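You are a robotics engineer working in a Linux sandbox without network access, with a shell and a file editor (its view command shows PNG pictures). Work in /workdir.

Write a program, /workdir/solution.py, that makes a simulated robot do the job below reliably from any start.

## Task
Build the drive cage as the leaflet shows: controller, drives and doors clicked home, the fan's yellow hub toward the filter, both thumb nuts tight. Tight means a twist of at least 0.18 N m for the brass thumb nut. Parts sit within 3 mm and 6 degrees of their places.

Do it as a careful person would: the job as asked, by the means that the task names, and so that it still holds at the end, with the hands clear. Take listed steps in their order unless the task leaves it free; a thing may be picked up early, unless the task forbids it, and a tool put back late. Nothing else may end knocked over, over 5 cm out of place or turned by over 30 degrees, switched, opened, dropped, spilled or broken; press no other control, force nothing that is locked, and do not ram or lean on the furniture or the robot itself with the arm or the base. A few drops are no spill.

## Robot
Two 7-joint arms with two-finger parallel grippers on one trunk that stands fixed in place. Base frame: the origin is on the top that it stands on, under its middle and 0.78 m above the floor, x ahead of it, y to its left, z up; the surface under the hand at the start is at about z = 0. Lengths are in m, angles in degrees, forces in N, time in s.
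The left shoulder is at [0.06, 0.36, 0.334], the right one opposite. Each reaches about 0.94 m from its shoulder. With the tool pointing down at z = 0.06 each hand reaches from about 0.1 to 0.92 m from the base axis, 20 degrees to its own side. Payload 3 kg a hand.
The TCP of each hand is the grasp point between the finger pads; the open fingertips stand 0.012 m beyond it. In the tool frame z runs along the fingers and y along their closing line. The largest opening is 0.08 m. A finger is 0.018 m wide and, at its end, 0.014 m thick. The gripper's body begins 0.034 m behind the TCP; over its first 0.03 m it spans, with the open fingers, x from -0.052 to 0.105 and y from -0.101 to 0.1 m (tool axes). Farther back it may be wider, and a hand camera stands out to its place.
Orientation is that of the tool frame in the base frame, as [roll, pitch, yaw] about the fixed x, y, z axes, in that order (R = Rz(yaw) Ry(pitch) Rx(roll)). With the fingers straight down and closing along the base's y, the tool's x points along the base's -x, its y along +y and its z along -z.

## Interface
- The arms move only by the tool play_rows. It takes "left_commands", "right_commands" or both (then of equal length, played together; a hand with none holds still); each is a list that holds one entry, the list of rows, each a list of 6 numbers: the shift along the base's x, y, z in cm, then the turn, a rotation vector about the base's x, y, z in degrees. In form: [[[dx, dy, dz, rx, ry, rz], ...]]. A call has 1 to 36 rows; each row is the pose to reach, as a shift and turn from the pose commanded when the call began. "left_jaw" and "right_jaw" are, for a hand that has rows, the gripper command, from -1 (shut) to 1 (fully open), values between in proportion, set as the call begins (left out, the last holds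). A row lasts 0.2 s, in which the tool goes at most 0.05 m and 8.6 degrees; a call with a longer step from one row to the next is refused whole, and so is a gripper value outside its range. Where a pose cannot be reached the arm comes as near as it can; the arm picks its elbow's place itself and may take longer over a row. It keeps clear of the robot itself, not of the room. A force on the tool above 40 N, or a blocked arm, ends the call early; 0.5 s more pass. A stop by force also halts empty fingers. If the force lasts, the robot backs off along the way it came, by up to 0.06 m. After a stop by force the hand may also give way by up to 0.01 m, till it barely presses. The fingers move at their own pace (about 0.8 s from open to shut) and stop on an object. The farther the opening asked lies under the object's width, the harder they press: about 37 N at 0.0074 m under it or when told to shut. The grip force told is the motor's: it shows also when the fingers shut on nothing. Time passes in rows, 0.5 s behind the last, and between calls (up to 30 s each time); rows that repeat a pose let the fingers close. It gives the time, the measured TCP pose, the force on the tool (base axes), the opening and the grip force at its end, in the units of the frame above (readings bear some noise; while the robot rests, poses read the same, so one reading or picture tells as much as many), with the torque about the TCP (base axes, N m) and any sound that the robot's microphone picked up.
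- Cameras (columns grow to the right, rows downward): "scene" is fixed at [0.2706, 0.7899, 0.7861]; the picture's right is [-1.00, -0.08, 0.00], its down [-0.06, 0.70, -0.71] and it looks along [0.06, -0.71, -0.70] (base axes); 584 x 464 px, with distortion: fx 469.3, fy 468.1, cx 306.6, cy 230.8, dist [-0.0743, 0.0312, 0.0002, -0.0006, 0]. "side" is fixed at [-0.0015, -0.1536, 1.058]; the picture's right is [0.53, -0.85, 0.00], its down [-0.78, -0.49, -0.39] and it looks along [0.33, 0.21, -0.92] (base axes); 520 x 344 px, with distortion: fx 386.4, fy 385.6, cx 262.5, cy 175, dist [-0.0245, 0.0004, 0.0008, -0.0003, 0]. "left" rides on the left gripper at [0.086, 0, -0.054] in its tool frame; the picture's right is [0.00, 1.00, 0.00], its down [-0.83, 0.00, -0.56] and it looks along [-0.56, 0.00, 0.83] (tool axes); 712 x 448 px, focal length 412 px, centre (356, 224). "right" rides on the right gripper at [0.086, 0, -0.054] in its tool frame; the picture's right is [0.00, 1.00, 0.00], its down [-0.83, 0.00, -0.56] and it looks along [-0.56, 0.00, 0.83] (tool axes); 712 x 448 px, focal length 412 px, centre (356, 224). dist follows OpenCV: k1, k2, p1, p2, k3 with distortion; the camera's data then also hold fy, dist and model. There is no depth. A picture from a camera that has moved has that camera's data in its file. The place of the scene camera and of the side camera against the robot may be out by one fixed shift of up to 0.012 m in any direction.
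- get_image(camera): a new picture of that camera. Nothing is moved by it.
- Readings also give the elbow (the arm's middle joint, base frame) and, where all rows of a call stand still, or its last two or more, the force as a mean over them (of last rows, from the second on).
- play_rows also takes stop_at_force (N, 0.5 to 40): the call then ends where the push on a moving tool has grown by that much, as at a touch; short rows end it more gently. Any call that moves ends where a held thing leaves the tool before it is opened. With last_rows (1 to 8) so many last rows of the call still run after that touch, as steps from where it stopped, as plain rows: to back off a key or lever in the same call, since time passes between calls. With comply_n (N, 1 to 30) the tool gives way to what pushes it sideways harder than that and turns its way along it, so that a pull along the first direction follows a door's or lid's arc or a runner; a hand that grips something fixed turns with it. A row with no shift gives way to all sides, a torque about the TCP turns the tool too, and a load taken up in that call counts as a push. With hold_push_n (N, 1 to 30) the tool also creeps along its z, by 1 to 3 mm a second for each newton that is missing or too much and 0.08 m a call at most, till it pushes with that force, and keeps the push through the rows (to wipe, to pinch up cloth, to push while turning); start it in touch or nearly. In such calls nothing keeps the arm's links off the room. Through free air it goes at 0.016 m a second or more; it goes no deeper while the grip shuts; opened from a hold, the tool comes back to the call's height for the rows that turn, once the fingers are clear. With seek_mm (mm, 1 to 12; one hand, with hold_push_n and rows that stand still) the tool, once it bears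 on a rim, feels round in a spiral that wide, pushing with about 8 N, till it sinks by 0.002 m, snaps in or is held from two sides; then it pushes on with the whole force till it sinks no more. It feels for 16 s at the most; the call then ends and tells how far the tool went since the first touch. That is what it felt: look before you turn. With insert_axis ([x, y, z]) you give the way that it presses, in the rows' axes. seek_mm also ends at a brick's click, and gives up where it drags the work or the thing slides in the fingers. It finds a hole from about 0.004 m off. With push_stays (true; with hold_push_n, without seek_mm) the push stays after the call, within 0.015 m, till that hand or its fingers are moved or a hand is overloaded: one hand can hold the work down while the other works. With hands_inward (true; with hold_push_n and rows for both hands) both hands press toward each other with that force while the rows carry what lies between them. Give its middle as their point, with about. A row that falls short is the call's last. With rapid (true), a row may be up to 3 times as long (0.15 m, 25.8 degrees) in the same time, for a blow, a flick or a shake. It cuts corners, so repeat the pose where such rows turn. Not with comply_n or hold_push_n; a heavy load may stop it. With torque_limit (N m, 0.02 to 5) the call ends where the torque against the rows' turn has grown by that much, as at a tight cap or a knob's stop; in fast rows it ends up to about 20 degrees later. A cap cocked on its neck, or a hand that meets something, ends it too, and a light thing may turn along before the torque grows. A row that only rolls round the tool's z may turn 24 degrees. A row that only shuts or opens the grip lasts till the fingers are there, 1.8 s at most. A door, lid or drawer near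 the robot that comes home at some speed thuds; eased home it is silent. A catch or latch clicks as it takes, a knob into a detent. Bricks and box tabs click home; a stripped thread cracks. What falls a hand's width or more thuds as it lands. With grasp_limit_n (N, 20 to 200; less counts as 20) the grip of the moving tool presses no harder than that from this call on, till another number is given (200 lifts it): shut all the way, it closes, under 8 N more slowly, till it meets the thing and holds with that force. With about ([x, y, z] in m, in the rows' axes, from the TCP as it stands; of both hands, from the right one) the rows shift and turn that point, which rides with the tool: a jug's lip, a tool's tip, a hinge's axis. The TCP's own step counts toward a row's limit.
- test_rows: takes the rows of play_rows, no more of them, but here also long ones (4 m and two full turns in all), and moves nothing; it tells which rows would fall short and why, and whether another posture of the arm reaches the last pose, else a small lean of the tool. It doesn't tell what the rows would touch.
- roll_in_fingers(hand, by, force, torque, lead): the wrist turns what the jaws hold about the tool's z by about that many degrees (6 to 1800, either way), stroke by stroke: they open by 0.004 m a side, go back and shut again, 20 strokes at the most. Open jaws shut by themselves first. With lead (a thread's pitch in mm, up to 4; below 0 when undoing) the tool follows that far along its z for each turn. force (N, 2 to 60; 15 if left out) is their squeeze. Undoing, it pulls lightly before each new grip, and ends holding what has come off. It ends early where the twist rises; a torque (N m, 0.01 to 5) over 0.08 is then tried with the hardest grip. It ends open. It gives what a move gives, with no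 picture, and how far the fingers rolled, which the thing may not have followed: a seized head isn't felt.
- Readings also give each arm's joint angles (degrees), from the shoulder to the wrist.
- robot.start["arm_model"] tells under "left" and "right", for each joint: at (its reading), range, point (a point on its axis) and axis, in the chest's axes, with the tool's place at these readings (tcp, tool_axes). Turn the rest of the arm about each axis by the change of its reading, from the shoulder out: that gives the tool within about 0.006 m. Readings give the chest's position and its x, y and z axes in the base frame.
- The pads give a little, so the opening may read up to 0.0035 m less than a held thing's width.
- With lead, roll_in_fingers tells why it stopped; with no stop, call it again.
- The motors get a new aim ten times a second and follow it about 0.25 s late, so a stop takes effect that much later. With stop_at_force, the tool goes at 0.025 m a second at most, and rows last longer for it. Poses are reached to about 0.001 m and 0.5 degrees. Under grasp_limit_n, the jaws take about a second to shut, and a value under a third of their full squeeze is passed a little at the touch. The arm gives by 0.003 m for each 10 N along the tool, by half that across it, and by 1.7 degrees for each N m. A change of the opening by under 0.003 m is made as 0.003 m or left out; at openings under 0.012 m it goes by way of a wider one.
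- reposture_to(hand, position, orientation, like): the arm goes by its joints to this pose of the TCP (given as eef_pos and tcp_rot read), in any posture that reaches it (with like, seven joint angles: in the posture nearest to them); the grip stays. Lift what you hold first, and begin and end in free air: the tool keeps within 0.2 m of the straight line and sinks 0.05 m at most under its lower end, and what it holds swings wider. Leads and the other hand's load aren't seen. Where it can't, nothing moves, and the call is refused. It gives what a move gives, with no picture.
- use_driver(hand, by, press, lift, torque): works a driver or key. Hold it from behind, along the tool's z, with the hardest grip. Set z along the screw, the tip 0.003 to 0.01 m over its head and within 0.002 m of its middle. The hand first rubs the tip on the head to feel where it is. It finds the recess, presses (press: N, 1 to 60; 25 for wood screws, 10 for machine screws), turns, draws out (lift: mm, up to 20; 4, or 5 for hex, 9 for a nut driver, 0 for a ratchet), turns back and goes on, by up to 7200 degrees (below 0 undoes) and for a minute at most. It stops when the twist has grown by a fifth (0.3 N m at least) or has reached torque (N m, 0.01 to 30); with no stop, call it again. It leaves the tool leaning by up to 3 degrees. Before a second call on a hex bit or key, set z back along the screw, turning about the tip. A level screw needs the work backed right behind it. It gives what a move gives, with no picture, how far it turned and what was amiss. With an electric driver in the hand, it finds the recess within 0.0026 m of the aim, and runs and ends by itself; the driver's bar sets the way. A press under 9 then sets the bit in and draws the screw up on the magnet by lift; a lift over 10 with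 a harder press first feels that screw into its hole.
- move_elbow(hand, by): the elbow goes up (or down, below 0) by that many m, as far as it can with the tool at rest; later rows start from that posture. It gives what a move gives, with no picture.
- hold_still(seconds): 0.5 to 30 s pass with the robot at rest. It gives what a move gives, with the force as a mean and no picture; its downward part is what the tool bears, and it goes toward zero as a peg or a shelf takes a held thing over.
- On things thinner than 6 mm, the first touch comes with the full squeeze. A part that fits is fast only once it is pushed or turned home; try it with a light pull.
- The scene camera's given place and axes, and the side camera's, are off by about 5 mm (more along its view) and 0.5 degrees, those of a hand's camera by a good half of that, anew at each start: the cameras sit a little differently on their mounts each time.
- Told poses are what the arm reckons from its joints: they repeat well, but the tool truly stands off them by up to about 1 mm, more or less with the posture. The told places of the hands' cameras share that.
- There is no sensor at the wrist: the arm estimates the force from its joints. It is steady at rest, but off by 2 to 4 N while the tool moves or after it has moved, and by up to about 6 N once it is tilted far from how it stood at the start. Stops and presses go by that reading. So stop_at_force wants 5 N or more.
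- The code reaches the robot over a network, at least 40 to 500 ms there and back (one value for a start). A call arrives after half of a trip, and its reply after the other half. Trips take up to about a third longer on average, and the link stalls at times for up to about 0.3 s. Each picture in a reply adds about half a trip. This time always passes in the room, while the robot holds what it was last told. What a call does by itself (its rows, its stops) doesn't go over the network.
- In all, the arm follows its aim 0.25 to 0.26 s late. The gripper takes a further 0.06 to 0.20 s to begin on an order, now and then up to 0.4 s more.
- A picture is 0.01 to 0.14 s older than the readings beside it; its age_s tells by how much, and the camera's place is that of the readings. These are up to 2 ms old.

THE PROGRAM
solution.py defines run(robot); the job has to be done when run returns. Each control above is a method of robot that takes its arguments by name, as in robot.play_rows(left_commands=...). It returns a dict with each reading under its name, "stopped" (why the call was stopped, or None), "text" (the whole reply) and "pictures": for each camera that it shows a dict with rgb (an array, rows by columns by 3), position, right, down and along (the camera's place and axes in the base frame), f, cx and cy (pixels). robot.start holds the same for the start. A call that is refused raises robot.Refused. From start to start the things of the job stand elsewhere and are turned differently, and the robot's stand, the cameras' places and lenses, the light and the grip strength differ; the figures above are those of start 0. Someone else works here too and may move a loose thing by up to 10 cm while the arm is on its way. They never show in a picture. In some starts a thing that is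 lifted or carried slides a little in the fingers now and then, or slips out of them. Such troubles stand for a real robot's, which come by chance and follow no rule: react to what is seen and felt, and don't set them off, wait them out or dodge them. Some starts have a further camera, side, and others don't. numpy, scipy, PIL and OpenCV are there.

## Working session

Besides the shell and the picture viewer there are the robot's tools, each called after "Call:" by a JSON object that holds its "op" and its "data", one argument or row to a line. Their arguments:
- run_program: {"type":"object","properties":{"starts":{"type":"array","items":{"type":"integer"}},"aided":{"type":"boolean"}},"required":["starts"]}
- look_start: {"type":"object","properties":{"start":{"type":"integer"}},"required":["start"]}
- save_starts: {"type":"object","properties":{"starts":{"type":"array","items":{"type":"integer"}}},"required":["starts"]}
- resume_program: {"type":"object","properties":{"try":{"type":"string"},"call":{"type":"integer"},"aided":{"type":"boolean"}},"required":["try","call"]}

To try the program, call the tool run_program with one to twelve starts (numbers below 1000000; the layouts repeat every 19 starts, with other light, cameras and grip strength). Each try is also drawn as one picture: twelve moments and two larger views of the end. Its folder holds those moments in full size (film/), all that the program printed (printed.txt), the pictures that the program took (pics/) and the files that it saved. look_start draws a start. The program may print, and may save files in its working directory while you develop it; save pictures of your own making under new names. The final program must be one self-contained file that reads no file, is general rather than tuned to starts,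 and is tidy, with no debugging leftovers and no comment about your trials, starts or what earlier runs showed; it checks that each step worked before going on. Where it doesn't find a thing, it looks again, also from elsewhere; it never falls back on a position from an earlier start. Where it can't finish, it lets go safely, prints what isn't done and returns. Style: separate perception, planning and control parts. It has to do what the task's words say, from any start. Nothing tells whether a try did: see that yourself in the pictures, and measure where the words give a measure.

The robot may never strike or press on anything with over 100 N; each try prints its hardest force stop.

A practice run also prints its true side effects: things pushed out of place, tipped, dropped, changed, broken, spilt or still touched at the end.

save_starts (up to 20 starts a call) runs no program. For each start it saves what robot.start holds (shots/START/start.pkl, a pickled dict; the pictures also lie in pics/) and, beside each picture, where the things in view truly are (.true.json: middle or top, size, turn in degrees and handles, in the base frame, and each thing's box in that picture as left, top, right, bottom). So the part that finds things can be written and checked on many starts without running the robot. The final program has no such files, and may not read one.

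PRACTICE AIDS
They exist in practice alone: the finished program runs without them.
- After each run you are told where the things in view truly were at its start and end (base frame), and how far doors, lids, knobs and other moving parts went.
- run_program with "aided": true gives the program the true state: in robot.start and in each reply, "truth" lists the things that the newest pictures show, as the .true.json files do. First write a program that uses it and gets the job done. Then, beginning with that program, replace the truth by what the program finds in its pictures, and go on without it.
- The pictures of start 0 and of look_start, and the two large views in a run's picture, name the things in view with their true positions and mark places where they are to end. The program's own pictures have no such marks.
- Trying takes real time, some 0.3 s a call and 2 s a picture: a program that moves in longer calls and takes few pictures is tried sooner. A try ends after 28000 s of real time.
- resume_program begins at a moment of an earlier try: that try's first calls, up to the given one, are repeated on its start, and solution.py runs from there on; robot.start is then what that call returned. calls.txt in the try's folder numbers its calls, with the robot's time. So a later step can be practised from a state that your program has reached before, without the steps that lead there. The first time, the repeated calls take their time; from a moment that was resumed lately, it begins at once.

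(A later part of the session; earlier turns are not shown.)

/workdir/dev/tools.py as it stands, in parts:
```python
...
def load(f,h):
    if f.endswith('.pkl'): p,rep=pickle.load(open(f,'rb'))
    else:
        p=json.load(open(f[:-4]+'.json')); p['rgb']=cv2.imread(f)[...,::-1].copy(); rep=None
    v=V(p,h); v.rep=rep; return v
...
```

```bash
cd /workdir; ls shots | head -40 | tr '\n' ' '; echo; ls shots/0 shots/0/pics; python3 - <<'E'
import json,glob
for s in sorted(int(x.split('/')[-1]) for x in glob.glob('shots/*')):
    seen={}
    for f in glob.glob(f'shots/{s}/pics/*.true.json'):
        d=json.load(open(f))
        items=d if isinstance(d,list) else d.get('things',d)
        for t in items:
            seen[t['name']]=t
    names=[n for n in seen if 'bar' in n and 'rest' not in n or 'cage' in n]
    print(s,[(n,seen[n].get('turn',seen[n].get('turned'))) for n in names])
    if s==0: print(seen[names[0]], list(seen))
E
```

```text
0 1 10 11 12 13 14 15 16 17 18 2 3 4 5 6 7 8 80 9 
shots/0:
pics
start.pkl

shots/0/pics:
000_left.json
000_left.png
000_left.true.json
000_right.json
000_right.png
000_right.true.json
000_scene.json
000_scene.png
000_scene.true.json
000_side.json
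000_side.png
000_side.true.json
0 [('cage fan', None), ('lock bar', None), ('drive cage leaflet', None)]
{'name': 'cage fan', 'centre': [0.305, -0.248, 0.043], 'size': [0.015, 0.07, 0.07], 'yaw': -73.0, 'tilt': 0, 'foot_top_z': [0.008, 0.078]} ['cage fan', 'dust filter', 'lock bar', 'slim drive', 'bay door', 'brass thumb nut', 'controller board', 'drive cage leaflet', 'lock bar rest']
1 [('cage fan', None), ('lock bar', None), ('drive cage frame', None)]
2 [('cage fan', None), ('lock bar', None), ('drive cage leaflet', None)]
3 [('cage fan', None), ('lock bar', None), ('drive cage leaflet', None)]
4 [('cage fan', None), ('lock bar', None), ('drive cage leaflet', None)]
5 [('cage fan', None), ('lock bar', None)]
6 [('cage fan', None), ('lock bar', None), ('drive cage frame', None)]
7 [('cage fan', None), ('lock bar', None), ('drive cage leaflet', None)]
8 [('cage fan', None), ('lock bar', None), ('drive cage leaflet', None)]
9 [('cage fan', None), ('lock bar', None), ('drive cage leaflet', None)]
10 [('cage fan', None), ('lock bar', None), ('drive cage leaflet', None)]
11 [('cage fan', None), ('lock bar', None), ('drive cage leaflet', None)]
12 [('cage fan', None), ('lock bar', None), ('drive cage leaflet', None)]
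13 [('cage fan', None), ('lock bar', None), ('drive cage leaflet', None)]
14 [('cage fan', None), ('lock bar', None), ('drive cage leaflet', None)]
15 [('cage fan', None), ('lock bar', None), ('drive cage frame', None), ('drive cage leaflet', None)]
16 [('cage fan', None), ('lock bar', None), ('drive cage leaflet', None)]
17 [('cage fan', None), ('lock bar', None), ('drive cage leaflet', None)]
18 [('cage fan', None), ('lock bar', None), ('drive cage leaflet', None)]
80 [('cage fan', None), ('lock bar', None), ('drive cage leaflet', None)]
```

```bash
cd /workdir; grep -n "symmetr" src/*.py dev/*.py | cut -c1-200; cat src/e_view.py
```

```text
src/b_shapes.py:96:    up to `drop` above its place; `symmetries` are turns that leave it the same."""
src/b_shapes.py:98:    def __init__(self, kind, position, mouth, drop, clicks=False, symmetries=(np.eye(4),)):
src/b_shapes.py:99:        self.kind, self.pose, self.clicks, self.symmetries = kind, shift(*np.array(position) * MM), clicks, symmetries
src/b_shapes.py:110:            + [Place("bar", (0, STUDS[0][1], POST_TOP + 4), STUD_TOP, 9, symmetries=(np.eye(4), turn("z", 180)))]
src/b_shapes.py:111:            + [Place("nut", (x, y, POST_TOP + 14.5), STUD_TOP, 6, symmetries=[turn("z", a) for a in range(0, 360, 30)])
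src/i_planner.py:300:    def placing(self, arm, kind, grasp, place, symmetries=None):
src/i_planner.py:306:        for symmetry in symmetries or place.symmetries:
src/i_planner.py:307:            seated = self.scene.cage.pose @ place.pose @ symmetry
src/i_planner.py:314:                    way.symmetry, best = symmetry, way
src/k_job.py:428:        seated = self.scene.cage.pose @ place.pose @ way.symmetry
src/k_job.py:431:        way = self.planner.placing(arm, place.kind, arm.grasp, place, [way.symmetry])
dev/sim.py:51:            for sym in pl.symmetries:
dev/solution_final_050.py:386:    up to `drop` above its place; `symmetries` are turns that leave it the same."""
dev/solution_final_050.py:388:    def __init__(self, kind, position, mouth, drop, clicks=False, symmetries=(np.eye(4),)):
dev/solution_final_050.py:389:        self.kind, self.pose, self.clicks, self.symmetries = kind, shift(*np.array(position) * MM), clicks, symmetries
dev/solution_final_050.py:400:            + [Place("bar", (0, STUDS[0][1], POST_TOP + 4), STUD_TOP, 9, symmetries=(np.eye(4), turn("z", 180)))]
dev/solution_final_050.py:401:            + [Place("nut", (x, y, POST_TOP + 14.5), STUD_TOP, 6, symmetries=[turn("z", a) for a in range(0, 360, 30)])
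dev/solution_final_050.py:1993:    def placing(self, arm, kind, grasp, place, symmetries=None):
dev/solution_final_050.py:1999:        for symmetry in symmetries or place.symmetries:
dev/solution_final_050.py:2000:            seated = self.scene.cage.pose @ place.pose @ symmetry
dev/solution_final_050.py:2007:                    way.symmetry, best = symmetry, way
dev/solution_final_050.py:2894:        seated = self.scene.cage.pose @ place.pose @ way.symmetry
dev/solution_final_050.py:2897:        way = self.planner.placing(arm, place.kind, arm.grasp, place, [way.symmetry])
dev/solution_final_053.py:386:    up to `drop` above its place; `symmetries` are turns that leave it the same."""
dev/solution_final_053.py:388:    def __init__(self, kind, position, mouth, drop, clicks=False, symmetries=(np.eye(4),)):
dev/solution_final_053.py:389:        self.kind, self.pose, self.clicks, self.symmetries = kind, shift(*np.array(position) * MM), clicks, symmetries
dev/solution_final_053.py:400:            + [Place("bar", (0, STUDS[0][1], POST_TOP + 4), STUD_TOP, 9, symmetries=(np.eye(4), turn("z", 180)))]
dev/solution_final_053.py:401:            + [Place("nut", (x, y, POST_TOP + 14.5), STUD_TOP, 6, symmetries=[turn("z", a) for a in range(0, 360, 30)])
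dev/solution_final_053.py:2002:    def placing(self, arm, kind, grasp, place, symmetries=None):
dev/solution_final_053.py:2008:        for symmetry in symmetries or place.symmetries:
dev/solution_final_053.py:2009:            seated = self.scene.cage.pose @ place.pose @ symmetry
dev/solution_final_053.py:2016:                    way.symmetry, best = symmetry, way
dev/solution_final_053.py:2908:        seated = self.scene.cage.pose @ place.pose @ way.symmetry
dev/solution_final_053.py:2911:        way = self.planner.placing(arm, place.kind, arm.grasp, place, [way.symmetry])
dev/solution_final_055.py:386:    up to `drop` above its place; `symmetries` are turns that leave it the same."""
dev/solution_final_055.py:388:    def __init__(self, kind, position, mouth, drop, clicks=False, symmetries=(np.eye(4),)):
dev/solution_final_055.py:389:        self.kind, self.pose, self.clicks, self.symmetries = kind, shift(*np.array(position) * MM), clicks, symmetries
dev/solution_final_055.py:400:            + [Place("bar", (0, STUDS[0][1], POST_TOP + 4), STUD_TOP, 9, symmetries=(np.eye(4), turn("z", 180)))]
dev/solution_final_055.py:401:            + [Place("nut", (x, y, POST_TOP + 14.5), STUD_TOP, 6, symmetries=[turn("z", a) for a in range(0, 360, 30)])
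dev/solution_final_055.py:2010:    def placing(self, arm, kind, grasp, place, symmetries=None):
dev/solution_final_055.py:2016:        for symmetry in symmetries or place.symmetries:
dev/solution_final_055.py:2017:            seated = self.scene.cage.pose @ place.pose @ symmetry
dev/solution_final_055.py:2024:                    way.symmetry, best = symmetry, way
dev/solution_final_055.py:2924:        seated = self.scene.cage.pose @ place.pose @ way.symmetry
dev/solution_final_055.py:2927:        way = self.planner.placing(arm, place.kind, arm.grasp, place, [way.symmetry])
dev/solution_final_062.py:386:    up to `drop` above its place; `symmetries` are turns that leave it the same."""
dev/solution_final_062.py:388:    def __init__(self, kind, position, mouth, drop, clicks=False, symmetries=(np.eye(4),)):
dev/solution_final_062.py:389:        self.kind, self.pose, self.clicks, self.symmetries = kind, shift(*np.array(position) * MM), clicks, symmetries
dev/solution_final_062.py:400:            + [Place("bar", (0, STUDS[0][1], POST_TOP + 4), STUD_TOP, 9, symmetries=(np.eye(4), turn("z", 180)))]
dev/solution_final_062.py:401:            + [Place("nut", (x, y, POST_TOP + 14.5), STUD_TOP, 6, symmetries=[turn("z", a) for a in range(0, 360, 30)])
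dev/solution_final_062.py:2034:    def placing(self, arm, kind, grasp, place, symmetries=None):
dev/solution_final_062.py:2040:        for symmetry in symmetries or place.symmetries:
dev/solution_final_062.py:2041:            seated = self.scene.cage.pose @ place.pose @ symmetry
dev/solution_final_062.py:2048:                    way.symmetry, best = symmetry, way
dev/solution_final_062.py:2972:        seated = self.scene.cage.pose @ place.pose @ way.symmetry
dev/solution_final_062.py:2975:        way = self.planner.placing(arm, place.kind, arm.grasp, place, [way.symmetry])


class Vision:
    """Keeps the scene up to date from pictures."""

    def __init__(self, scene):
        self.scene = scene
        self.mounts, self.told, self.greys, self.fingers = {}, {}, {}, {}

    def sight(self, picture, without=()):
        bodies = [(thing.shape, thing.pose) for thing in self.scene.things if thing not in without]
        return Sight(picture, picture.tool @ self.mounts[picture.hand], bodies + picture.hands)

    def scans(self, pictures, without=()):
        scans = [Scan(self.sight(picture, without), self.scene.extent) for picture in pictures]
        for thing in self.scene.things:
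            if thing not in without:
                self.explain(scans, thing)
        return scans

    @staticmethod
    def explain(scans, thing):
        if not thing.kind.endswith("rest"):
            for scan in scans:
                scan.explain(thing.shape, thing.pose)

    def learn_camera(self, hand, told, pictures):
        """Takes a camera's colour cast from raw pictures of the table, and its place on the hand from the fingers,
        which alone stay sharp in the mean of the pictures."""
        self.greys[hand] = np.median([table_colour(picture.rgb) for picture in pictures], axis=0)
        for picture in pictures:
            picture.balance(self.greys[hand])
        self.told[hand], self.fingers[hand] = told, copy.copy(pictures[0])
        self.fingers[hand].rgb = np.mean([picture.rgb for picture in pictures], axis=0)
        self.mounts[hand] = find_mount(told, self.fingers[hand])

    def calibrate(self, pictures):
        """Refines the cameras' places and the cage's from pictures of the cage from different sides."""
        cage, poses = self.scene.cage, []
        for hand in self.mounts:
            sights = [self.sight(picture, [cage]) for picture in pictures if picture.hand == hand]
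            self.mounts[hand], pose = fit_mount(self.mounts[hand], self.told[hand], self.fingers[hand], sights,
                                                cage.pose, (6, 4, 3, 2, 2))
            log("mount", hand, inverse(self.told[hand]) @ self.mounts[hand], "cage", pose)  #D
            poses.append(pose)
        cage.pose = blend(*poses, [0.5])[0]

    def discover(self, scans, kind, count):
        """Adds up to `count` things of a kind to the scene; returns them."""
        found = []
        while len(found) < count:
            matches = find(kind, scans, self.scene.extent, self.scene.solid_room(), count - len(found))
            for merit, pose in matches:
                if merit > 0.7 * matches[0][0]:
                    found.append(Thing(kind, pose, merit))
                    if rivals_of(found[-1]):
                        self.faces_right_way(found[-1], [scan.sight.picture for scan in scans])
                    self.scene.things.append(found[-1])
                    self.explain(scans, found[-1])
                    for scan in scans:
                        scan.sight.others.append((found[-1].shape, found[-1].pose))
            if not matches:
                break
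        return found

    def polish(self, thing, pictures):
        """Fits a thing again once its neighbours are known; its merit becomes how well the pictures bear it out."""
        fit = settle(thing.kind, thing.pose, [self.sight(picture, [thing]) for picture in pictures], (4, 2, 2))
        thing.pose, thing.merit = fit.pose, fit.support * min(1.0, fit.count / (0.4 * len(thing.shape.points)))

    def find_rests(self, pictures):
        """Adds the rests that the parts stand on."""
        for kind, (name, (x, y)) in RESTS.items():
            pose, sights = self.scene.of_kind(kind)[0].pose, [self.sight(picture) for picture in pictures]
            guesses = [shift(*pose[:2, 3]) @ turn("z", heading(pose) + flip) @ shift(x * MM, y * MM)
                       for flip in (0, 180)]
            fit = max((refine(name, guess, sights) for guess in guesses), key=lambda f: f.support)
            if fit.support > 0.4:
                self.scene.things.append(Thing(name, fit.pose, fit.support))

    def track(self, thing, pictures):
        """Fits a loose thing anew in close pictures. Returns whether it is still there."""
        sights = [self.sight(picture, [thing]) for picture in pictures]
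        fit = settle(thing.kind, thing.pose, sights, (8, 4, 3, 2))
        for dx, dy, yaw in ((0, 0, 0), (4, 0, 0), (-4, 0, 0), (0, 4, 0), (0, -4, 0), (0, 0, 8), (0, 0, -8)):
            if fit.support < 0.7:
                guess = shift(dx * MM, dy * MM) @ swivelled(thing.pose, yaw)
                other = settle(thing.kind, guess, sights, (14, 8, 4, 3, 2))
                fit = other if other.support > fit.support + 0.08 else fit
        log("track", thing.kind, fit.support, fit.count, inverse(thing.pose) @ fit.pose)  #D
        distance, angle = gap_between(thing.pose, fit.pose)
        gone = len(fit.outlines[-1].ids) > 20 and Fit(fit.pose, fit.outlines[-1:]).support < 0.2
        if gone or fit.support < (0.42 if distance < 4 * MM and angle < 5 else 0.62) or fit.count < 25:
            return False
        thing.pose, thing.merit = fit.pose, fit.support
        return True

    def find_alike(self, thing, pictures):
        """A plate as it stands further along its own plane, where pictures from all sides plainly show it there;
        or else None."""
        sights = [self.sight(picture, [thing]) for picture in pictures]
        own, *others = [settle(thing.kind, pose, sights, (20, 10, 4, 3, 2)) for pose in look_alikes(thing)]
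        log("alike", [(round(fit.support, 2), fit.count) for fit in (own, *others)])  #D
        fit = max((fit for fit in others if fit.support > max(0.68, own.support + 0.15) and fit.count > own.count),
                  key=lambda fit: fit.support, default=None)
        return fit and Thing(thing.kind, fit.pose, fit.support)

    def strays(self, pictures, without=()):
        return [Strays(self.sight(picture, without), self.scene.extent) for picture in pictures]

    def find_fallen(self, kind, pictures, guess, known=None):
        """A part that lies anyhow near a guessed pose in close pictures, or None. It may be the `known` one."""
        scans = self.strays(pictures, [known])
        fit = locate(kind, scans, guess, self.scene.solid_room([known]))
        log("fallen", kind, guess, fit and (fit.support, fit.count), fit and fit.pose)  #D
        if fit is None or fit.support < 0.6 or fit.count < 50:
            return None
        exact = settle(kind, fit.pose, [scan.sight for scan in scans], (4, 2, 2))
        return Thing(kind, (exact if exact.support > fit.support - 0.07 else fit).pose, fit.support)

    def faces_right_way(self, thing, pictures, surely=True):
        """Settles which way round a plate is: by a clear lead, or else by any. Returns False where the pictures don't
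        tell."""
        sights = [self.sight(picture, [thing]) for picture in pictures]
        lead, factor = (25, 2.5) if surely else (10, 1.2)
        for _ in range(3):
            votes = [(*colour_evidence(thing.shape, thing.pose, rival, sights), rival) for rival in rivals_of(thing)]
            log("facing", thing.kind, [vote[:2] for vote in votes])  #D
            better = [(contra - pro, rival) for pro, contra, rival in votes if contra > lead + factor * pro]
            if not better:
                return all(pro > lead + factor * contra for pro, contra, _ in votes)
            thing.pose = settle(thing.kind, max(better, key=lambda option: option[0])[1], sights, (4, 2, 2)).pose
        return False

    def anchored(self, picture, without=()):
        """A sight whose camera pose is corrected by where the cage shows in it."""
        cage = self.scene.cage
        fit = fit_pose(CAGE, cage.pose, [self.sight(picture, [cage])], (0.6, 0.6, 0.6, 0.12, 0.12, 0.12), (4, 2))
        sight = self.sight(picture, without)
        if fit.count > 40:
            sight.camera = cage.pose @ inverse(fit.pose) @ sight.camera
        log(" anchor", picture.hand, fit.support, fit.count, inverse(cage.pose) @ fit.pose)  #D
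        return sight

    def rise_in_place(self, thing, pictures):
        """How far over its seat the pictures show a part in its place; None if they don't show it there."""
        sights, best = [self.anchored(picture, [thing]) for picture in pictures], None
        for sight in sights:
            sight.others.append((CAGE_DEPTHS, self.scene.cage.pose))
        for rise in np.arange(0, thing.place.entry + 0.004, 0.006):
            fit = fit_pose(thing.shape, shift(z=rise) @ thing.pose, sights, (1, 1, 4, 1, 1.5, 1), (8, 4, 2))
            if fit.count > 40 and fit.support > (best.support + 0.03 if best else 0.62):
                best = fit
                if fit.support > 0.8:
                    break
        log(" check", best and (best.support, best.count), best and inverse(thing.pose) @ best.pose)  #D
        return best and best.pose[2, 3] - thing.pose[2, 3]

    @staticmethod
    def held_pose(thing, tool, sights, anew):
        """The fit of a held part. With `anew` it may have slid between the pads, or turned far about them."""
        axes = tool[:3, :3]
        fit = fit_pose(thing.shape, thing.pose, sights, (1, 0.5, 1, 0.5, 1.2, 0.5), (4, 2, 2), axes)
        pivot = tool @ shift(*np.clip(pinched(thing.kind, inverse(tool) @ thing.pose), -0.008, 0.008))
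        guesses = [(0, 0, 0, 10), (0, 0, -4, 6), (0, 0, 4, 6), *grid((0, -8, 8), (0, 8, 16), (0, -12, 12), [20]),
                   *[(0, dz, side * angle, 16) for angle in range(24, 91, 13) for side in (-1, 1) for dz in (0, 4)]]
        for rank, (dx, dz, angle, radius) in enumerate(guesses if anew else []):
            if fit.support > (0.9 if rank < 3 else 0.7):
                break
            guess = pivot @ shift(dx * MM, 0, dz * MM) @ turn("y", angle) @ inverse(pivot) @ thing.pose
            other = fit_pose(thing.shape, guess, sights, (5, 0.7, 5, 0.8, 8, 0.8), (radius, radius // 2, 3, 2), axes)
            if other.support > fit.support + 0.04 and other.count > 0.5 * fit.count:
                fit = other
        return fit
```

```bash
cd /workdir; python3 - <<'E'
import json,glob
for s in sorted(int(x.split('/')[-1]) for x in glob.glob('shots/*')):
    seen={}
    for f in glob.glob(f'shots/{s}/pics/*.true.json'):
        d=json.load(open(f))
        items=d if isinstance(d,list) else d.get('things',d)
        for t in items:
            seen[t['name']]=t
    print(s,[(n,seen[n].get('yaw'),seen[n].get('size')) for n in seen if n in('lock bar','lock bar rest','drive cage frame','slim drive','controller board')])
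E
ls runs | tail -5; ls runs/063* | head -20
```

```text
0 [('lock bar', -96.0, [0.22, 0.018, 0.008]), ('slim drive', -97.0, [0.007, 0.07, 0.1]), ('controller board', -97.0, [0.008, 0.07, 0.11]), ('lock bar rest', -96.0, [0.24, 0.08, 0.015])]
1 [('lock bar', -90.0, [0.22, 0.018, 0.008]), ('slim drive', -106.0, [0.007, 0.07, 0.1]), ('controller board', -106.0, [0.008, 0.07, 0.11]), ('drive cage frame', -90.0, [0.212, 0.08, 0.146])]
2 [('lock bar', -88.0, [0.22, 0.018, 0.008]), ('slim drive', -96.0, [0.007, 0.07, 0.1]), ('controller board', -96.0, [0.008, 0.07, 0.11]), ('lock bar rest', -88.0, [0.24, 0.08, 0.015])]
3 [('lock bar', -90.0, [0.22, 0.018, 0.008]), ('slim drive', -55.0, [0.007, 0.07, 0.1]), ('controller board', -55.0, [0.008, 0.07, 0.11]), ('lock bar rest', -90.0, [0.24, 0.08, 0.015])]
4 [('lock bar', -102.0, [0.22, 0.018, 0.008]), ('slim drive', -54.0, [0.007, 0.07, 0.1]), ('controller board', -54.0, [0.008, 0.07, 0.11])]
5 [('lock bar', -104.0, [0.22, 0.018, 0.008]), ('slim drive', -85.0, [0.007, 0.07, 0.1]), ('controller board', -85.0, [0.008, 0.07, 0.11]), ('lock bar rest', -104.0, [0.24, 0.08, 0.015])]
6 [('lock bar', -89.0, [0.22, 0.018, 0.008]), ('slim drive', -88.0, [0.007, 0.07, 0.1]), ('controller board', -88.0, [0.008, 0.07, 0.11]), ('drive cage frame', -90.0, [0.212, 0.08, 0.146]), ('lock bar rest', -89.0, [0.24, 0.08, 0.015])]
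7 [('lock bar', -90.0, [0.22, 0.018, 0.008]), ('slim drive', -63.0, [0.007, 0.07, 0.1]), ('controller board', -63.0, [0.008, 0.07, 0.11]), ('lock bar rest', -90.0, [0.24, 0.08, 0.015])]
8 [('lock bar', -88.0, [0.22, 0.018, 0.008]), ('slim drive', -109.0, [0.007, 0.07, 0.1]), ('controller board', -109.0, [0.008, 0.07, 0.11]), ('lock bar rest', -88.0, [0.24, 0.08, 0.015])]
9 [('lock bar', -90.0, [0.22, 0.018, 0.008]), ('slim drive', -98.0, [0.007, 0.07, 0.1]), ('controller board', -98.0, [0.008, 0.07, 0.11]), ('lock bar rest', -90.0, [0.24, 0.08, 0.015])]
10 [('lock bar', -90.0, [0.22, 0.018, 0.008]), ('slim drive', -125.0, [0.007, 0.07, 0.1]), ('controller board', -125.0, [0.008, 0.07, 0.11]), ('lock bar rest', -90.0, [0.24, 0.08, 0.015])]
11 [('lock bar', -87.0, [0.22, 0.018, 0.008]), ('slim drive', -55.0, [0.007, 0.07, 0.1]), ('controller board', -55.0, [0.008, 0.07, 0.11]), ('lock bar rest', -87.0, [0.24, 0.08, 0.015])]
12 [('lock bar', -90.0, [0.22, 0.018, 0.008]), ('slim drive', -125.0, [0.007, 0.07, 0.1]), ('controller board', -125.0, [0.008, 0.07, 0.11]), ('lock bar rest', -90.0, [0.24, 0.08, 0.015])]
13 [('lock bar', -86.0, [0.22, 0.018, 0.008]), ('slim drive', -64.0, [0.007, 0.07, 0.1]), ('controller board', -64.0, [0.008, 0.07, 0.11]), ('lock bar rest', -86.0, [0.24, 0.08, 0.015])]
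14 [('lock bar', -75.0, [0.22, 0.018, 0.008]), ('slim drive', -80.0, [0.007, 0.07, 0.1]), ('controller board', -80.0, [0.008, 0.07, 0.11]), ('lock bar rest', -75.0, [0.24, 0.08, 0.015])]
15 [('lock bar', -90.0, [0.22, 0.018, 0.008]), ('slim drive', -115.0, [0.007, 0.07, 0.1]), ('controller board', -115.0, [0.008, 0.07, 0.11]), ('drive cage frame', -90.0, [0.212, 0.08, 0.146])]
16 [('lock bar', -87.0, [0.22, 0.018, 0.008]), ('slim drive', -78.0, [0.007, 0.07, 0.1]), ('controller board', -78.0, [0.008, 0.07, 0.11]), ('lock bar rest', -87.0, [0.24, 0.08, 0.015])]
17 [('lock bar', -92.0, [0.22, 0.018, 0.008]), ('slim drive', -91.0, [0.007, 0.07, 0.1]), ('controller board', -91.0, [0.008, 0.07, 0.11]), ('lock bar rest', -92.0, [0.24, 0.08, 0.015])]
18 [('lock bar', -90.0, [0.22, 0.018, 0.008]), ('slim drive', -53.0, [0.007, 0.07, 0.1]), ('controller board', -53.0, [0.008, 0.07, 0.11])]
80 [('lock bar', -102.0, [0.22, 0.018, 0.008]), ('slim drive', -54.0, [0.007, 0.07, 0.1]), ('controller board', -54.0, [0.008, 0.07, 0.11]), ('lock bar rest', -102.0, [0.24, 0.08, 0.015])]
063_start106
063_start93
063_start94
063_start97
063_start98
runs/063_start100:
calls.txt
film
film.png
log.txt
pics
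printed.txt
record.pkl
solution.py
start.pkl

runs/063_start103:
calls.txt
film
film.png
log.txt
pics
printed.txt
record.pkl
solution.py
```

```bash
cd /workdir; sed -n 195,400p src/i_planner.py
```

```text
        return (np.linalg.norm(points - points[0] - np.outer(along, line), axis=1).max() < 0.17
                and points[:, 2].min() > points[[0, -1], 2].min() - 0.035
                and self.sweep(arm, postures, gear).clears(room, margin))

    def stopovers(self, arm, goal, gear, room, count):
        """Free postures that a route to the goal may pass through: above both ends, and around the line between."""
        lifted = [q for end in (arm.q, goal) for tool in arm.linkage.state(end)[0] for path in arm.linkage.follow(
            end, [shift(z=z) @ tool for z in (0.04, 0.08, 0.12, 0.16)]) for q in path[2::2]]
        random = np.random.default_rng(count)
        shares = random.uniform(-0.1, 1.1, (6 * count, 1))
        spread = np.array([18, 18, 14, 18, 14, 18, 20]) * np.linspace(0.4, 1.0 + count / 60, len(shares))[:, None]
        postures = arm.q + shares * (goal - arm.q) + spread * random.normal(size=spread.shape)
        tools, most = arm.linkage.state(postures)[0], max(1.6, *arm.linkage.strain(np.array([arm.q, goal])))
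        postures = postures[(arm.linkage.leeway(postures) > 8) & (tools[:, 2, 2] < -0.4) & (tools[:, 2, 3] > CRUISE)
                            & (arm.linkage.strain(postures) < most)]
        postures = [*lifted, *(stow[0] for stow in self.stows[arm][:3]), *postures]
        return list(itertools.islice((q for q in postures if self.sweep(arm, q, gear).clears(room, 0.02)), count))

    def route(self, arm, goal, gear, room, banned=()):
        """The postures by which the arm gets to a goal posture, or None. It doesn't begin with a banned one."""
        margin = min(ROUTE_MARGIN, self.sweep(arm, np.array([arm.q, goal]), gear).clearance(room) - 0.002)
        if margin < -0.012:
            return None
        if not banned and self.passable(arm, arm.q, goal, gear, room, margin):
            return [goal]
        for count in (40, 120):
            stops = [arm.q, goal] + self.stopovers(arm, goal, gear, room, count)
            queue, reached = [(0.0, 0.0, [0])], set()
            while queue:
                _, cost, path = heapq.heappop(queue)
                a, b = stops[path[-2:][0]], stops[path[-1]]
                if (path[-1] in reached or len(path) == 2 and any(np.abs(b - q).max() < 1 for q in banned)
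                        or len(path) > 1 and not self.passable(arm, a, b, gear, room, margin)):
                    continue
                if path[-1] == 1:
                    return [stops[i] for i in path[1:]]
                reached.add(path[-1])
                for index in set(range(len(stops))) - reached:
                    total = cost + 30 + np.abs(stops[index] - b).max()
                    onward = np.abs(goal - stops[index]).max() + 30 * (index != 1)
                    heapq.heappush(queue, (total + 1.3 * onward, total, path + [index]))
        return None

    # Ways to look, to stand aside, to pick and to place.

    def viewings(self, arm, target, views, blinds=NO_BOXES, avoid=None):
        """Yields the ways to those views (distance, heading, pitch from straight down) that can be taken."""
        room = self.room([self.partner(arm).load])
        for distance, yaw, pitch in views:
            optic = np.degrees(np.arccos(arm.mount[2, 2]))
            tool = turn("z", yaw) @ turn("y", optic - pitch) @ DOWN
            camera = tool @ arm.mount
            tool[:3, 3] = target - distance * camera[:3, 2] - camera[:3, 3]
            ray = Boxes.spanning((pm(1), pm(1), (20, distance / MM - 60))).at(tool @ arm.mount)
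            if ray.clears(blinds):
                way = self.solve(Way(arm, [tool], arm.gear()), room, avoid)
                if way and way.cost < 2.0:
                    yield way

    def observings(self, way, place):
        """Yields ways for the other hand to see a part that comes along a way into its place, by its face."""
        other, cage = self.partner(way.arm), self.scene.cage
        target = carry(cage.pose, [*place.pose[:2, 3], RIM * MM + 0.03])
        yaw = -other.side * abs(heading(cage.pose))
        views = [(d, yaw + more, pitch) for pitch, more, d in grid((55, 45), (0, 20, -20, 45, -45), (0.33, 0.4))]
        avoid = (self.sweep(way.arm, way.postures, way.gear) + way.arm.boxes()).grown(12)
        return self.viewings(other, target, views, PALM.at(way.poses[1]), avoid)

    def parkings(self, arm, avoid):
        """Yields ways to postures that leave the room `avoid` free."""
        for _, posture in self.free_stows(arm, avoid, self.room([arm.load])):
            way = Way(arm, list(arm.linkage.state(posture)[0]), arm.gear())
            way.postures, way.cost = posture[None], -np.inf
            yield way

    def picking(self, arm, thing, grasp):
        """The way to a grasp from where the hand's camera sees it, and up again: aslant where something hangs over
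        the hand, and outward close to the arm's own base."""
        tool, hand = thing.pose @ grasp.hold, hand_boxes(grasp.opening)
        room, others, gear = self.room(), self.room([thing]), HULLS[thing.kind].at(inverse(grasp.hold)) + hand
        back, outward = -tool[:3, 2], (tool[:3, 3] - arm.linkage.shoulder)[:2]
        lifted, top = shift(z=LIFT) @ tool, raised(tool, gear)
        aslant = shift(*back[:2] * min(0.15, (top - lifted)[2, 3] / back[2])) @ top
        if (not hand.at(trace(lifted, top)).clears(others, 2 * MM)
                and gear.at(trace(lifted, aslant)).clears(others, 2 * MM)):
            top = aslant
        options = [(away, top, hand) for away in (back * max(0.11, 0.2 - tool[2, 3]), back * 0.11,
                                                  unit(back + UP) * 0.12, UP * 0.12)]
        if np.linalg.norm(outward) < 0.28:
            options += [(back * far, shift(*unit(outward) * 0.13) @ top, gear) for far in (0.11, 0.07)]
        for away, end, rising in options:
            entry = shift(*away) @ tool
            checks = [(hand.at(trace(entry, tool)), room), (hand.at(lifted) + rising.at(trace(lifted, end)), others)]
            if way := self.solve(Way(arm, [entry, tool, lifted, end], hand, checks), room):
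                return way
        return None

    def lowest_rise(self, arm, grasp, place, seated):
        """How far over its seat a part still is where the hand can take it no lower; None if that is too high."""
        rises = np.arange(place.drop, (NUT_START if place.kind == "nut" else 0) - 1e-6, -MM)
        hands = hand_boxes(grasp.released()).at([shift(z=z) @ seated @ grasp.hold for z in rises])
        free = hands.clearances(self.room([arm.load]), far=0.004).reshape(len(rises), -1).min(1)
        count = np.cumprod(free > 1.5 * HAND_MARGIN).sum()
        return rises[count - 1] if count else None

    def placing(self, arm, kind, grasp, place, symmetries=None):
        """The way that brings a held part over its place and as far down as the hand can go."""
        if grasp.rough or kind == "nut" and lean_of(grasp.hold) > 9:
            return None
        room, hand = self.room([arm.load]), hand_boxes(grasp.released())
        gear, best = hand + HULLS[kind].at(inverse(grasp.hold)), None
        for symmetry in symmetries or place.symmetries:
            seated = self.scene.cage.pose @ place.pose @ symmetry
            rise = self.lowest_rise(arm, grasp, place, seated)
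            if rise is not None:
                lowest, hover = (shift(z=z) @ seated @ grasp.hold for z in (rise, place.entry + HOVER))
                entry = raised(hover, gear)
                way = self.solve(Way(arm, [entry, hover, lowest], gear, [(hand.at(trace(entry, hover)), room)]), room)
                if way and (best is None or way.cost < best.cost):
                    way.symmetry, best = symmetry, way
        return best

    def handiest(self, ways, last):
        """Of some ways the one that is easiest, with the arm that was used last if that will do."""
        room = self.room()
        return min(filter(None, (self.solve(way, room) for way in ways)), default=None,
                   key=lambda way: way.cost + (way.arm is not last) + gap_between(way.arm.aim, way.poses[0])[1] / 100)

    def pressing(self, thing, rise, last):
        """The way of shut fingertips onto a part that stands over its seat: above it, touching it, and home."""
        hand, point, ways = hand_boxes(0.0), np.array(PRESS_POINTS[thing.kind]) * MM + FINGERTIP * UP, []
        for arm, yaw in grid(self.arms, (90, -90, 0, 180)):
            home = thing.pose @ shift(*point) @ turn("z", yaw) @ DOWN
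            touch = shift(z=max(rise, 0.0)) @ home
            checks = [(hand.at(shift(z=-2 * MM) @ home), self.room([thing]))]
            ways.append(Way(arm, [raised(touch, hand), touch, home], hand_boxes(arm.gap), checks))
        return self.handiest(ways, last)

    def screwing(self, nut, rise, last):
        """The way of open fingers down around a nut on its stud, with room for the wrist to roll."""
        hand, ways = hand_boxes(NUT_OPENING), []
        for arm, yaw in grid(self.arms, range(0, 360, 45)):
            tool = shift(*nut.pose[:3, 3]) @ shift(z=max(rise, 0.0) + NUT_HOLD) @ turn("z", yaw) @ DOWN
            ways.append(Way(arm, [raised(tool, hand), tool], hand + ROLLING))
        return self.handiest(ways, last)

    def lowerings(self, arm, thing):
        """Yields ways straight down onto free spots of the table, for a part whose hold isn't known."""
        room, others, size = self.room([thing]), self.neighbours(thing), thing.shape.radius / MM
        gear = hand_boxes(arm.gap) + Boxes.spanning((pm(size), pm(size), (0, 2 * size)))
        for spots in np.split(self.free_spots(arm, thing), [4, 10]):
            for lean, spot, yaw in grid(both_ways(25), spots, both_ways(45, 90, 135) + (180,)):
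                tool = grounded(shift(*spot) @ turn("z", yaw) @ turn("y", lean) @ DOWN)
                down = trace(shift(z=0.2) @ tool, tool)
                checks = [(hand_boxes(0.08).at(down), room), (arm.gear().grown(10).at(down), others)]
                if way := self.solve(Way(arm, [raised(tool, gear, 0.05), tool], arm.gear(), checks), room):
                    yield way

    def grasp_options(self, thing, arms, grasps=None, margin=1.3 * HAND_MARGIN):
        """Triples of a cost, an arm and a grasp that leaves the hand clear of everything, the likeliest first."""
        grasps = grasps_of(thing.kind) if grasps is None else grasps
        grasps, best = [grasp for grasp in grasps if lean_of(thing.pose @ grasp.hold) < MOST_LEAN], {}
        for grasp, gap in zip(grasps, hand_room(grasps, thing.pose, self.room([thing]))):
            cost = grasp.cost + (lean_of(thing.pose @ grasp.hold) / 50) ** 2 + max(0.0, 0.002 - gap) * 100
            if gap > margin and cost < best.get(grasp.family, (np.inf,))[0]:
                best[grasp.family] = cost, grasp
        options = [(cost + max(0.0, -thing.pose[1, 3] * arm.side) * 3 + self.distrust(thing, arm, grasp), arm, grasp)
                   for cost, grasp in best.values() for arm in arms]
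        return sorted(options, key=lambda option: option[0])

    @staticmethod
    def distrust(thing, arm, grasp):
        """What counts against a grasp from the failed tries of the same one, and of any from the same direction."""
        return sum(0.6 * (tried.family == grasp.family) + 0.6 * (tried.hold[:3, 2] @ grasp.hold[:3, 2] > 0.985)
                   for other, tried in thing.tries if other is arm)

    def grasp_again(self, arm, thing, grasp, planned):
        """The grasp of the same family for a part that was seen anew; None if the part is far from where it was
        planned for, or if none fits."""
        if thing.kind == "nut":
            thing.pose = thing.pose @ turn("z", heading(inverse(thing.pose) @ planned))
        distance, angle = gap_between(planned, thing.pose)
        if distance > 0.015 or angle > 12:
            return None
        family = [g for g in (rough_grasps(thing, grasp.family) if grasp.rough else grasps_of(thing.kind))
                  if g.family == grasp.family and gap_between(thing.pose @ g.hold, planned @ grasp.hold)[1] < 15]
        options = self.grasp_options(thing, [arm], family) or self.grasp_options(thing, [arm], family, HAND_MARGIN / 2)
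        return options[0][2] if options else None

    def fetching(self, thing, place, arms, last=None, enough=0.0):
        """The best arm, grasp and way to pick a part so that it can go straight into its place."""
        best = (np.inf, None)
        for cost, arm, grasp in self.grasp_options(thing, arms):
            cost += 0.0 if arm is last else 0.3
            if cost + 0.5 < best[0] and thing.misfits.count((arm, grasp.family)) < 2:
                placing = self.placing(arm, thing.kind, grasp, place)
                way = placing and self.picking(arm, thing, grasp)
                cost += way.cost + max(0.0, way.effort - CRAMPED) + placing.cost if way else np.inf
                if cost < best[0]:
                    best = cost, (thing, grasp, way)
                    if best[0] < enough:
                        break
        return best

    def next_pick(self, things, place, last):
        """The part, grasp and way to pick next: for the place if one will do, else to set it down in a better way.
```

```bash
cd /workdir; sed -n 1,140p src/e_scene.py; grep -n "STANCES" -A12 src/d_search.py | head -60
```

```text
# --- What is known of the table.

def hull_boxes(kind):
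    """The room that a thing takes up."""
    if kind == "cage":
        walls = [wall for s in (-1, 1) for wall in ((pm(106), (30.8 * s, 40.2 * s), (0, RIM)),
                                                    ((93 * s, 106 * s), pm(40), (0, RIM)))]
        return Boxes.spanning((pm(106), pm(40.2), (0, 100)), (pm(124), pm(52), (0, 13)), *walls, *[
            span for x, y in STUDS for span in (((x - 6.5, x + 6.5), (y - 9, y + 9), (RIM, POST_TOP)),
                                                ((x - 3, x + 3), (y - 3, y + 3), (RIM, STUD_TOP)))])
    if kind == "drive":
        return Boxes.spanning((pm(3.5), pm(35), pm(50)))
    if kind == "leaflet":
        return (Boxes.spanning((pm(212), (-30, 4), (0, 303))).at(shift(y=-0.093) @ turn("x", -28.4) @ turn("z", 180))
                + Boxes.spanning((pm(212), (-40, 100), (0, 90)), (pm(212), (20, 100), (90, 200))))
    return Boxes.around(SHAPES[kind])


HULLS = {kind: hull_boxes(kind) for kind in SHAPES}
MAST = (Boxes.spanning((pm(52), pm(52), (-20, 52)), (pm(53), pm(38), (30, 90)), (pm(25), pm(25), (95, 900)),
                       rounding=15)
        + Boxes.spanning(((-85, 77), pm(28), (78, 116)), rounding=8))
LEAST_MERIT = 0.16  # a match that is borne out by less than this is no find


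class Thing:
    """Something on the table. `place` is set once it sits in the cage."""

    def __init__(self, kind, pose, merit=1.0):
        self.kind, self.shape, self.pose, self.merit, self.place = kind, SHAPES[kind], pose, merit, None
        self.facing_known = self.tight = self.hard_to_see = self.inspected = False
        self.tries, self.doubts = [], 0  # the grasps that failed on it, and the troubles since it was picked
        self.set_down, self.dead_ends = [], 0  # the poses in which it was laid down, and the routes that failed
        self.misfits = []  # the arms and families of the grasps that had to lay it down

    def boxes(self):
        return HULLS[self.kind].at(self.pose)


def refine(kind, pose, sights, radii=(6, 3, 2)):
    """Fits the pose of something that rests on the table."""
    if kind not in PARTS:
        wider = () if kind == "cage" else (3 * radii[0], 2 * radii[0])
        return fit_pose(SHAPES[kind], pose, sights, (15, 15, 0.3, 0.1, 0.1, 5), radii=wider + radii)
    lean = 2.5 if kind in ("door", "nut") else 1
    return fit_pose(SHAPES[kind], pose, sights, (6, 6, 3, lean, lean, 6), radii=radii)


def stances_near(kind, pose):
    """The poses close to a given one in which a part is exactly in a stance, on the table or on a rest."""
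    for stance in STANCES[kind]:
        level = pose @ inverse(stance.pose)
        base = min(stance.bases, key=lambda height: abs(pose[2, 3] - stance.pose[2, 3] - height))
        if tilt_of(level) < (30 if kind == "door" else 15) and abs(pose[2, 3] - stance.pose[2, 3] - base) < 12 * MM:
            mark = carry(level, stance.mark) - carry(turn("z", heading(level)), stance.mark)
            yield stance.placed(*mark[:2], base, heading(level))


def stays(kind, pose):
    """Whether a part that is let go in a pose keeps it."""
    return any(gap_between(pose, exact)[1] < 3 for exact in stances_near(kind, pose))


def settle(kind, pose, sights, radii):
    """The best fit of a loose part near a pose. One that has it exactly in a stance is preferred."""
    def exact(near):
        starts = [*stances_near(kind, near), *(stances_near(kind, near @ turn("y", 180)) if kind == "nut" else ())]
        return max((fit_pose(SHAPES[kind], start, sights, (5, 5, 0.1, 0.2, 0.2, 5), radii) for start in starts),
                   key=lambda fit: fit.support - 0.04 * (gap_between(near, fit.pose)[1] > 90), default=None)

    best, allowance = exact(pose), 0.1 if kind in ("door", "nut") else 0.2
    if best and best.support > 0.8:
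        return best
    free = refine(kind, pose, sights, radii)
    best = max(filter(None, (best, exact(free.pose))), key=lambda fit: fit.support, default=None)
    return best if best and best.support > free.support - allowance else free


def table_extent(scans, middle, limits):
    """The x and y ranges of the table around a point of it: as far as the scans show its grey."""
    axes = [np.arange(low, high, 0.005) for low, high in limits]
    x, y = np.meshgrid(*axes, indexing="ij")
    grey, gold, known = np.zeros(x.shape), np.zeros(x.shape), np.zeros(x.shape, bool)
    for scan in scans:
        at, seen = scan.read(np.stack([x, y, np.zeros(x.shape)], -1))
        grey = np.maximum(grey, seen * scan.tint(at, TINTS.index("table")))
        gold, known = np.maximum(gold, seen * scan.tint(at, TINTS.index("gold"))), known | seen
    extent = []
    for axis, band in ((0, np.abs(y - middle[1]) < 0.4), (1, np.abs(x - middle[0]) < 0.25)):
        count = (known & band).sum(1 - axis)
        fence = (axis == 1) & ((gold * band).sum(1 - axis) > 0.18 * count)
        off = (count > 20) & (((grey * band).sum(1 - axis) < 0.35 * count) | fence)
        edges, (low, high) = axes[axis][off], limits[axis]
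        extent.append((edges[edges < middle[axis] - 0.2].max(initial=low) + 0.025,
                       edges[edges > middle[axis] + 0.2].min(initial=high) - 0.025))
    return extent


def clutter(scans, extent, known):
    """Points of the table that no scan shows bare, and that the room of the known things doesn't account for."""
    x, y = np.meshgrid(*[np.arange(low, high, 0.005) for low, high in extent], indexing="ij")
    points, bare = np.stack([x, y, np.zeros(x.shape)], -1), np.zeros(x.shape)
    for scan in scans:
        at, seen = scan.read(points)
        bare = np.maximum(bare, seen * scan.tint(at, TINTS.index("table")))
    points = points[::3, ::3][ndimage.binary_opening(bare < 0.3, np.ones((3, 3)))[::3, ::3]]
    return points[Boxes.dots(points).clearances(known) > 0.02]


def sights_of(point, scans):
    """The sights of the few nearest scans that show a point."""
    showing = [scan.sight for scan in scans if scan.sight.picture.shows(
        scan.sight.picture.project(carry(scan.to_camera, point)), -20)]
    return sorted(showing, key=lambda sight: np.linalg.norm(sight.camera[:3, 3] - point))[:6] or [scans[0].sight]


def find(kind, scans, region, occupied, count=1):
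    """The best matches for a kind of thing in a region, each as (merit, pose). None lies in `occupied` room."""
    base, shape, candidates = 0.0 if kind in ("cage", "leaflet") else 0.008, SHAPES[kind], []
    more = {"fan": 20, "filter": 8}.get(kind, 3)  # these have no telling colour
    for index, stance in enumerate(STANCES[kind]):
        usual = index == 0 or kind == "door"
        candidates += [(score * (1.0 if usual else 0.85), pose)
                       for score, pose in stance.search(scans, region, base, occupied, count + (more if usual else 1))
                       if HULLS[kind].at(pose).clearance(occupied) > -5 * MM]
    fitted, found = [], []
    for score, pose in sorted(candidates, key=lambda c: -c[0])[:4 + more + 5 * count]:
        sights = sights_of(carry(pose, shape.centre), scans)
        fit = refine(kind, pose, sights)
        if 0.3 < fit.support < 0.7 and shape.radius < 0.1:
            fit = max([fit] + [refine(kind, swivelled(pose, yaw), sights) for yaw in (-8, 8)], key=lambda f: f.support)
        fitted.append((score * fit.support * fit.count / (fit.count + 0.12 * len(shape.points)), fit.pose))
    for merit, pose in sorted(fitted, key=lambda c: -c[0]):
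        if len(found) < count and merit > LEAST_MERIT and HULLS[kind].at(pose).clearance(occupied) > -3 * MM:
            found.append((merit, pose))
            occupied = occupied + HULLS[kind].grown(6 if kind == "drive" else 0).at(pose)
    return found

214:STANCES = {
215-    "cage": lying("cage", (-76, -33, 127), "red", (0,)),
216-    "leaflet": lying("leaflet", (180, -80, 25), "paper", (0,)),
217-    "controller": lying("controller", (-3.2, 27, 50), "red", (0, 90, -90)),
218-    "drive": lying("drive", (0, -22, 49), "green", (0, 90, -90)),
219-    "fan": lying("fan", (0, 0, 33), "dark", (0, 90, -90)),
220-    "filter": lying("filter", (0, -16, 61), "white", (0, 90, -90)),
221-    "door": lying("door", (0, -18, 8), "blue", (90, -90, 35, -35, 115, -115, 0)),
222-    "bar": lying("bar", (0, 0, 4), "orange", (0,), yaws=180),
223-    "nut": lying("nut", (8, 0, 5), "gold", (0,), yaws=12) + lying("nut", (8, 0, -1), "gold", (180,), yaws=12),
224-}
```

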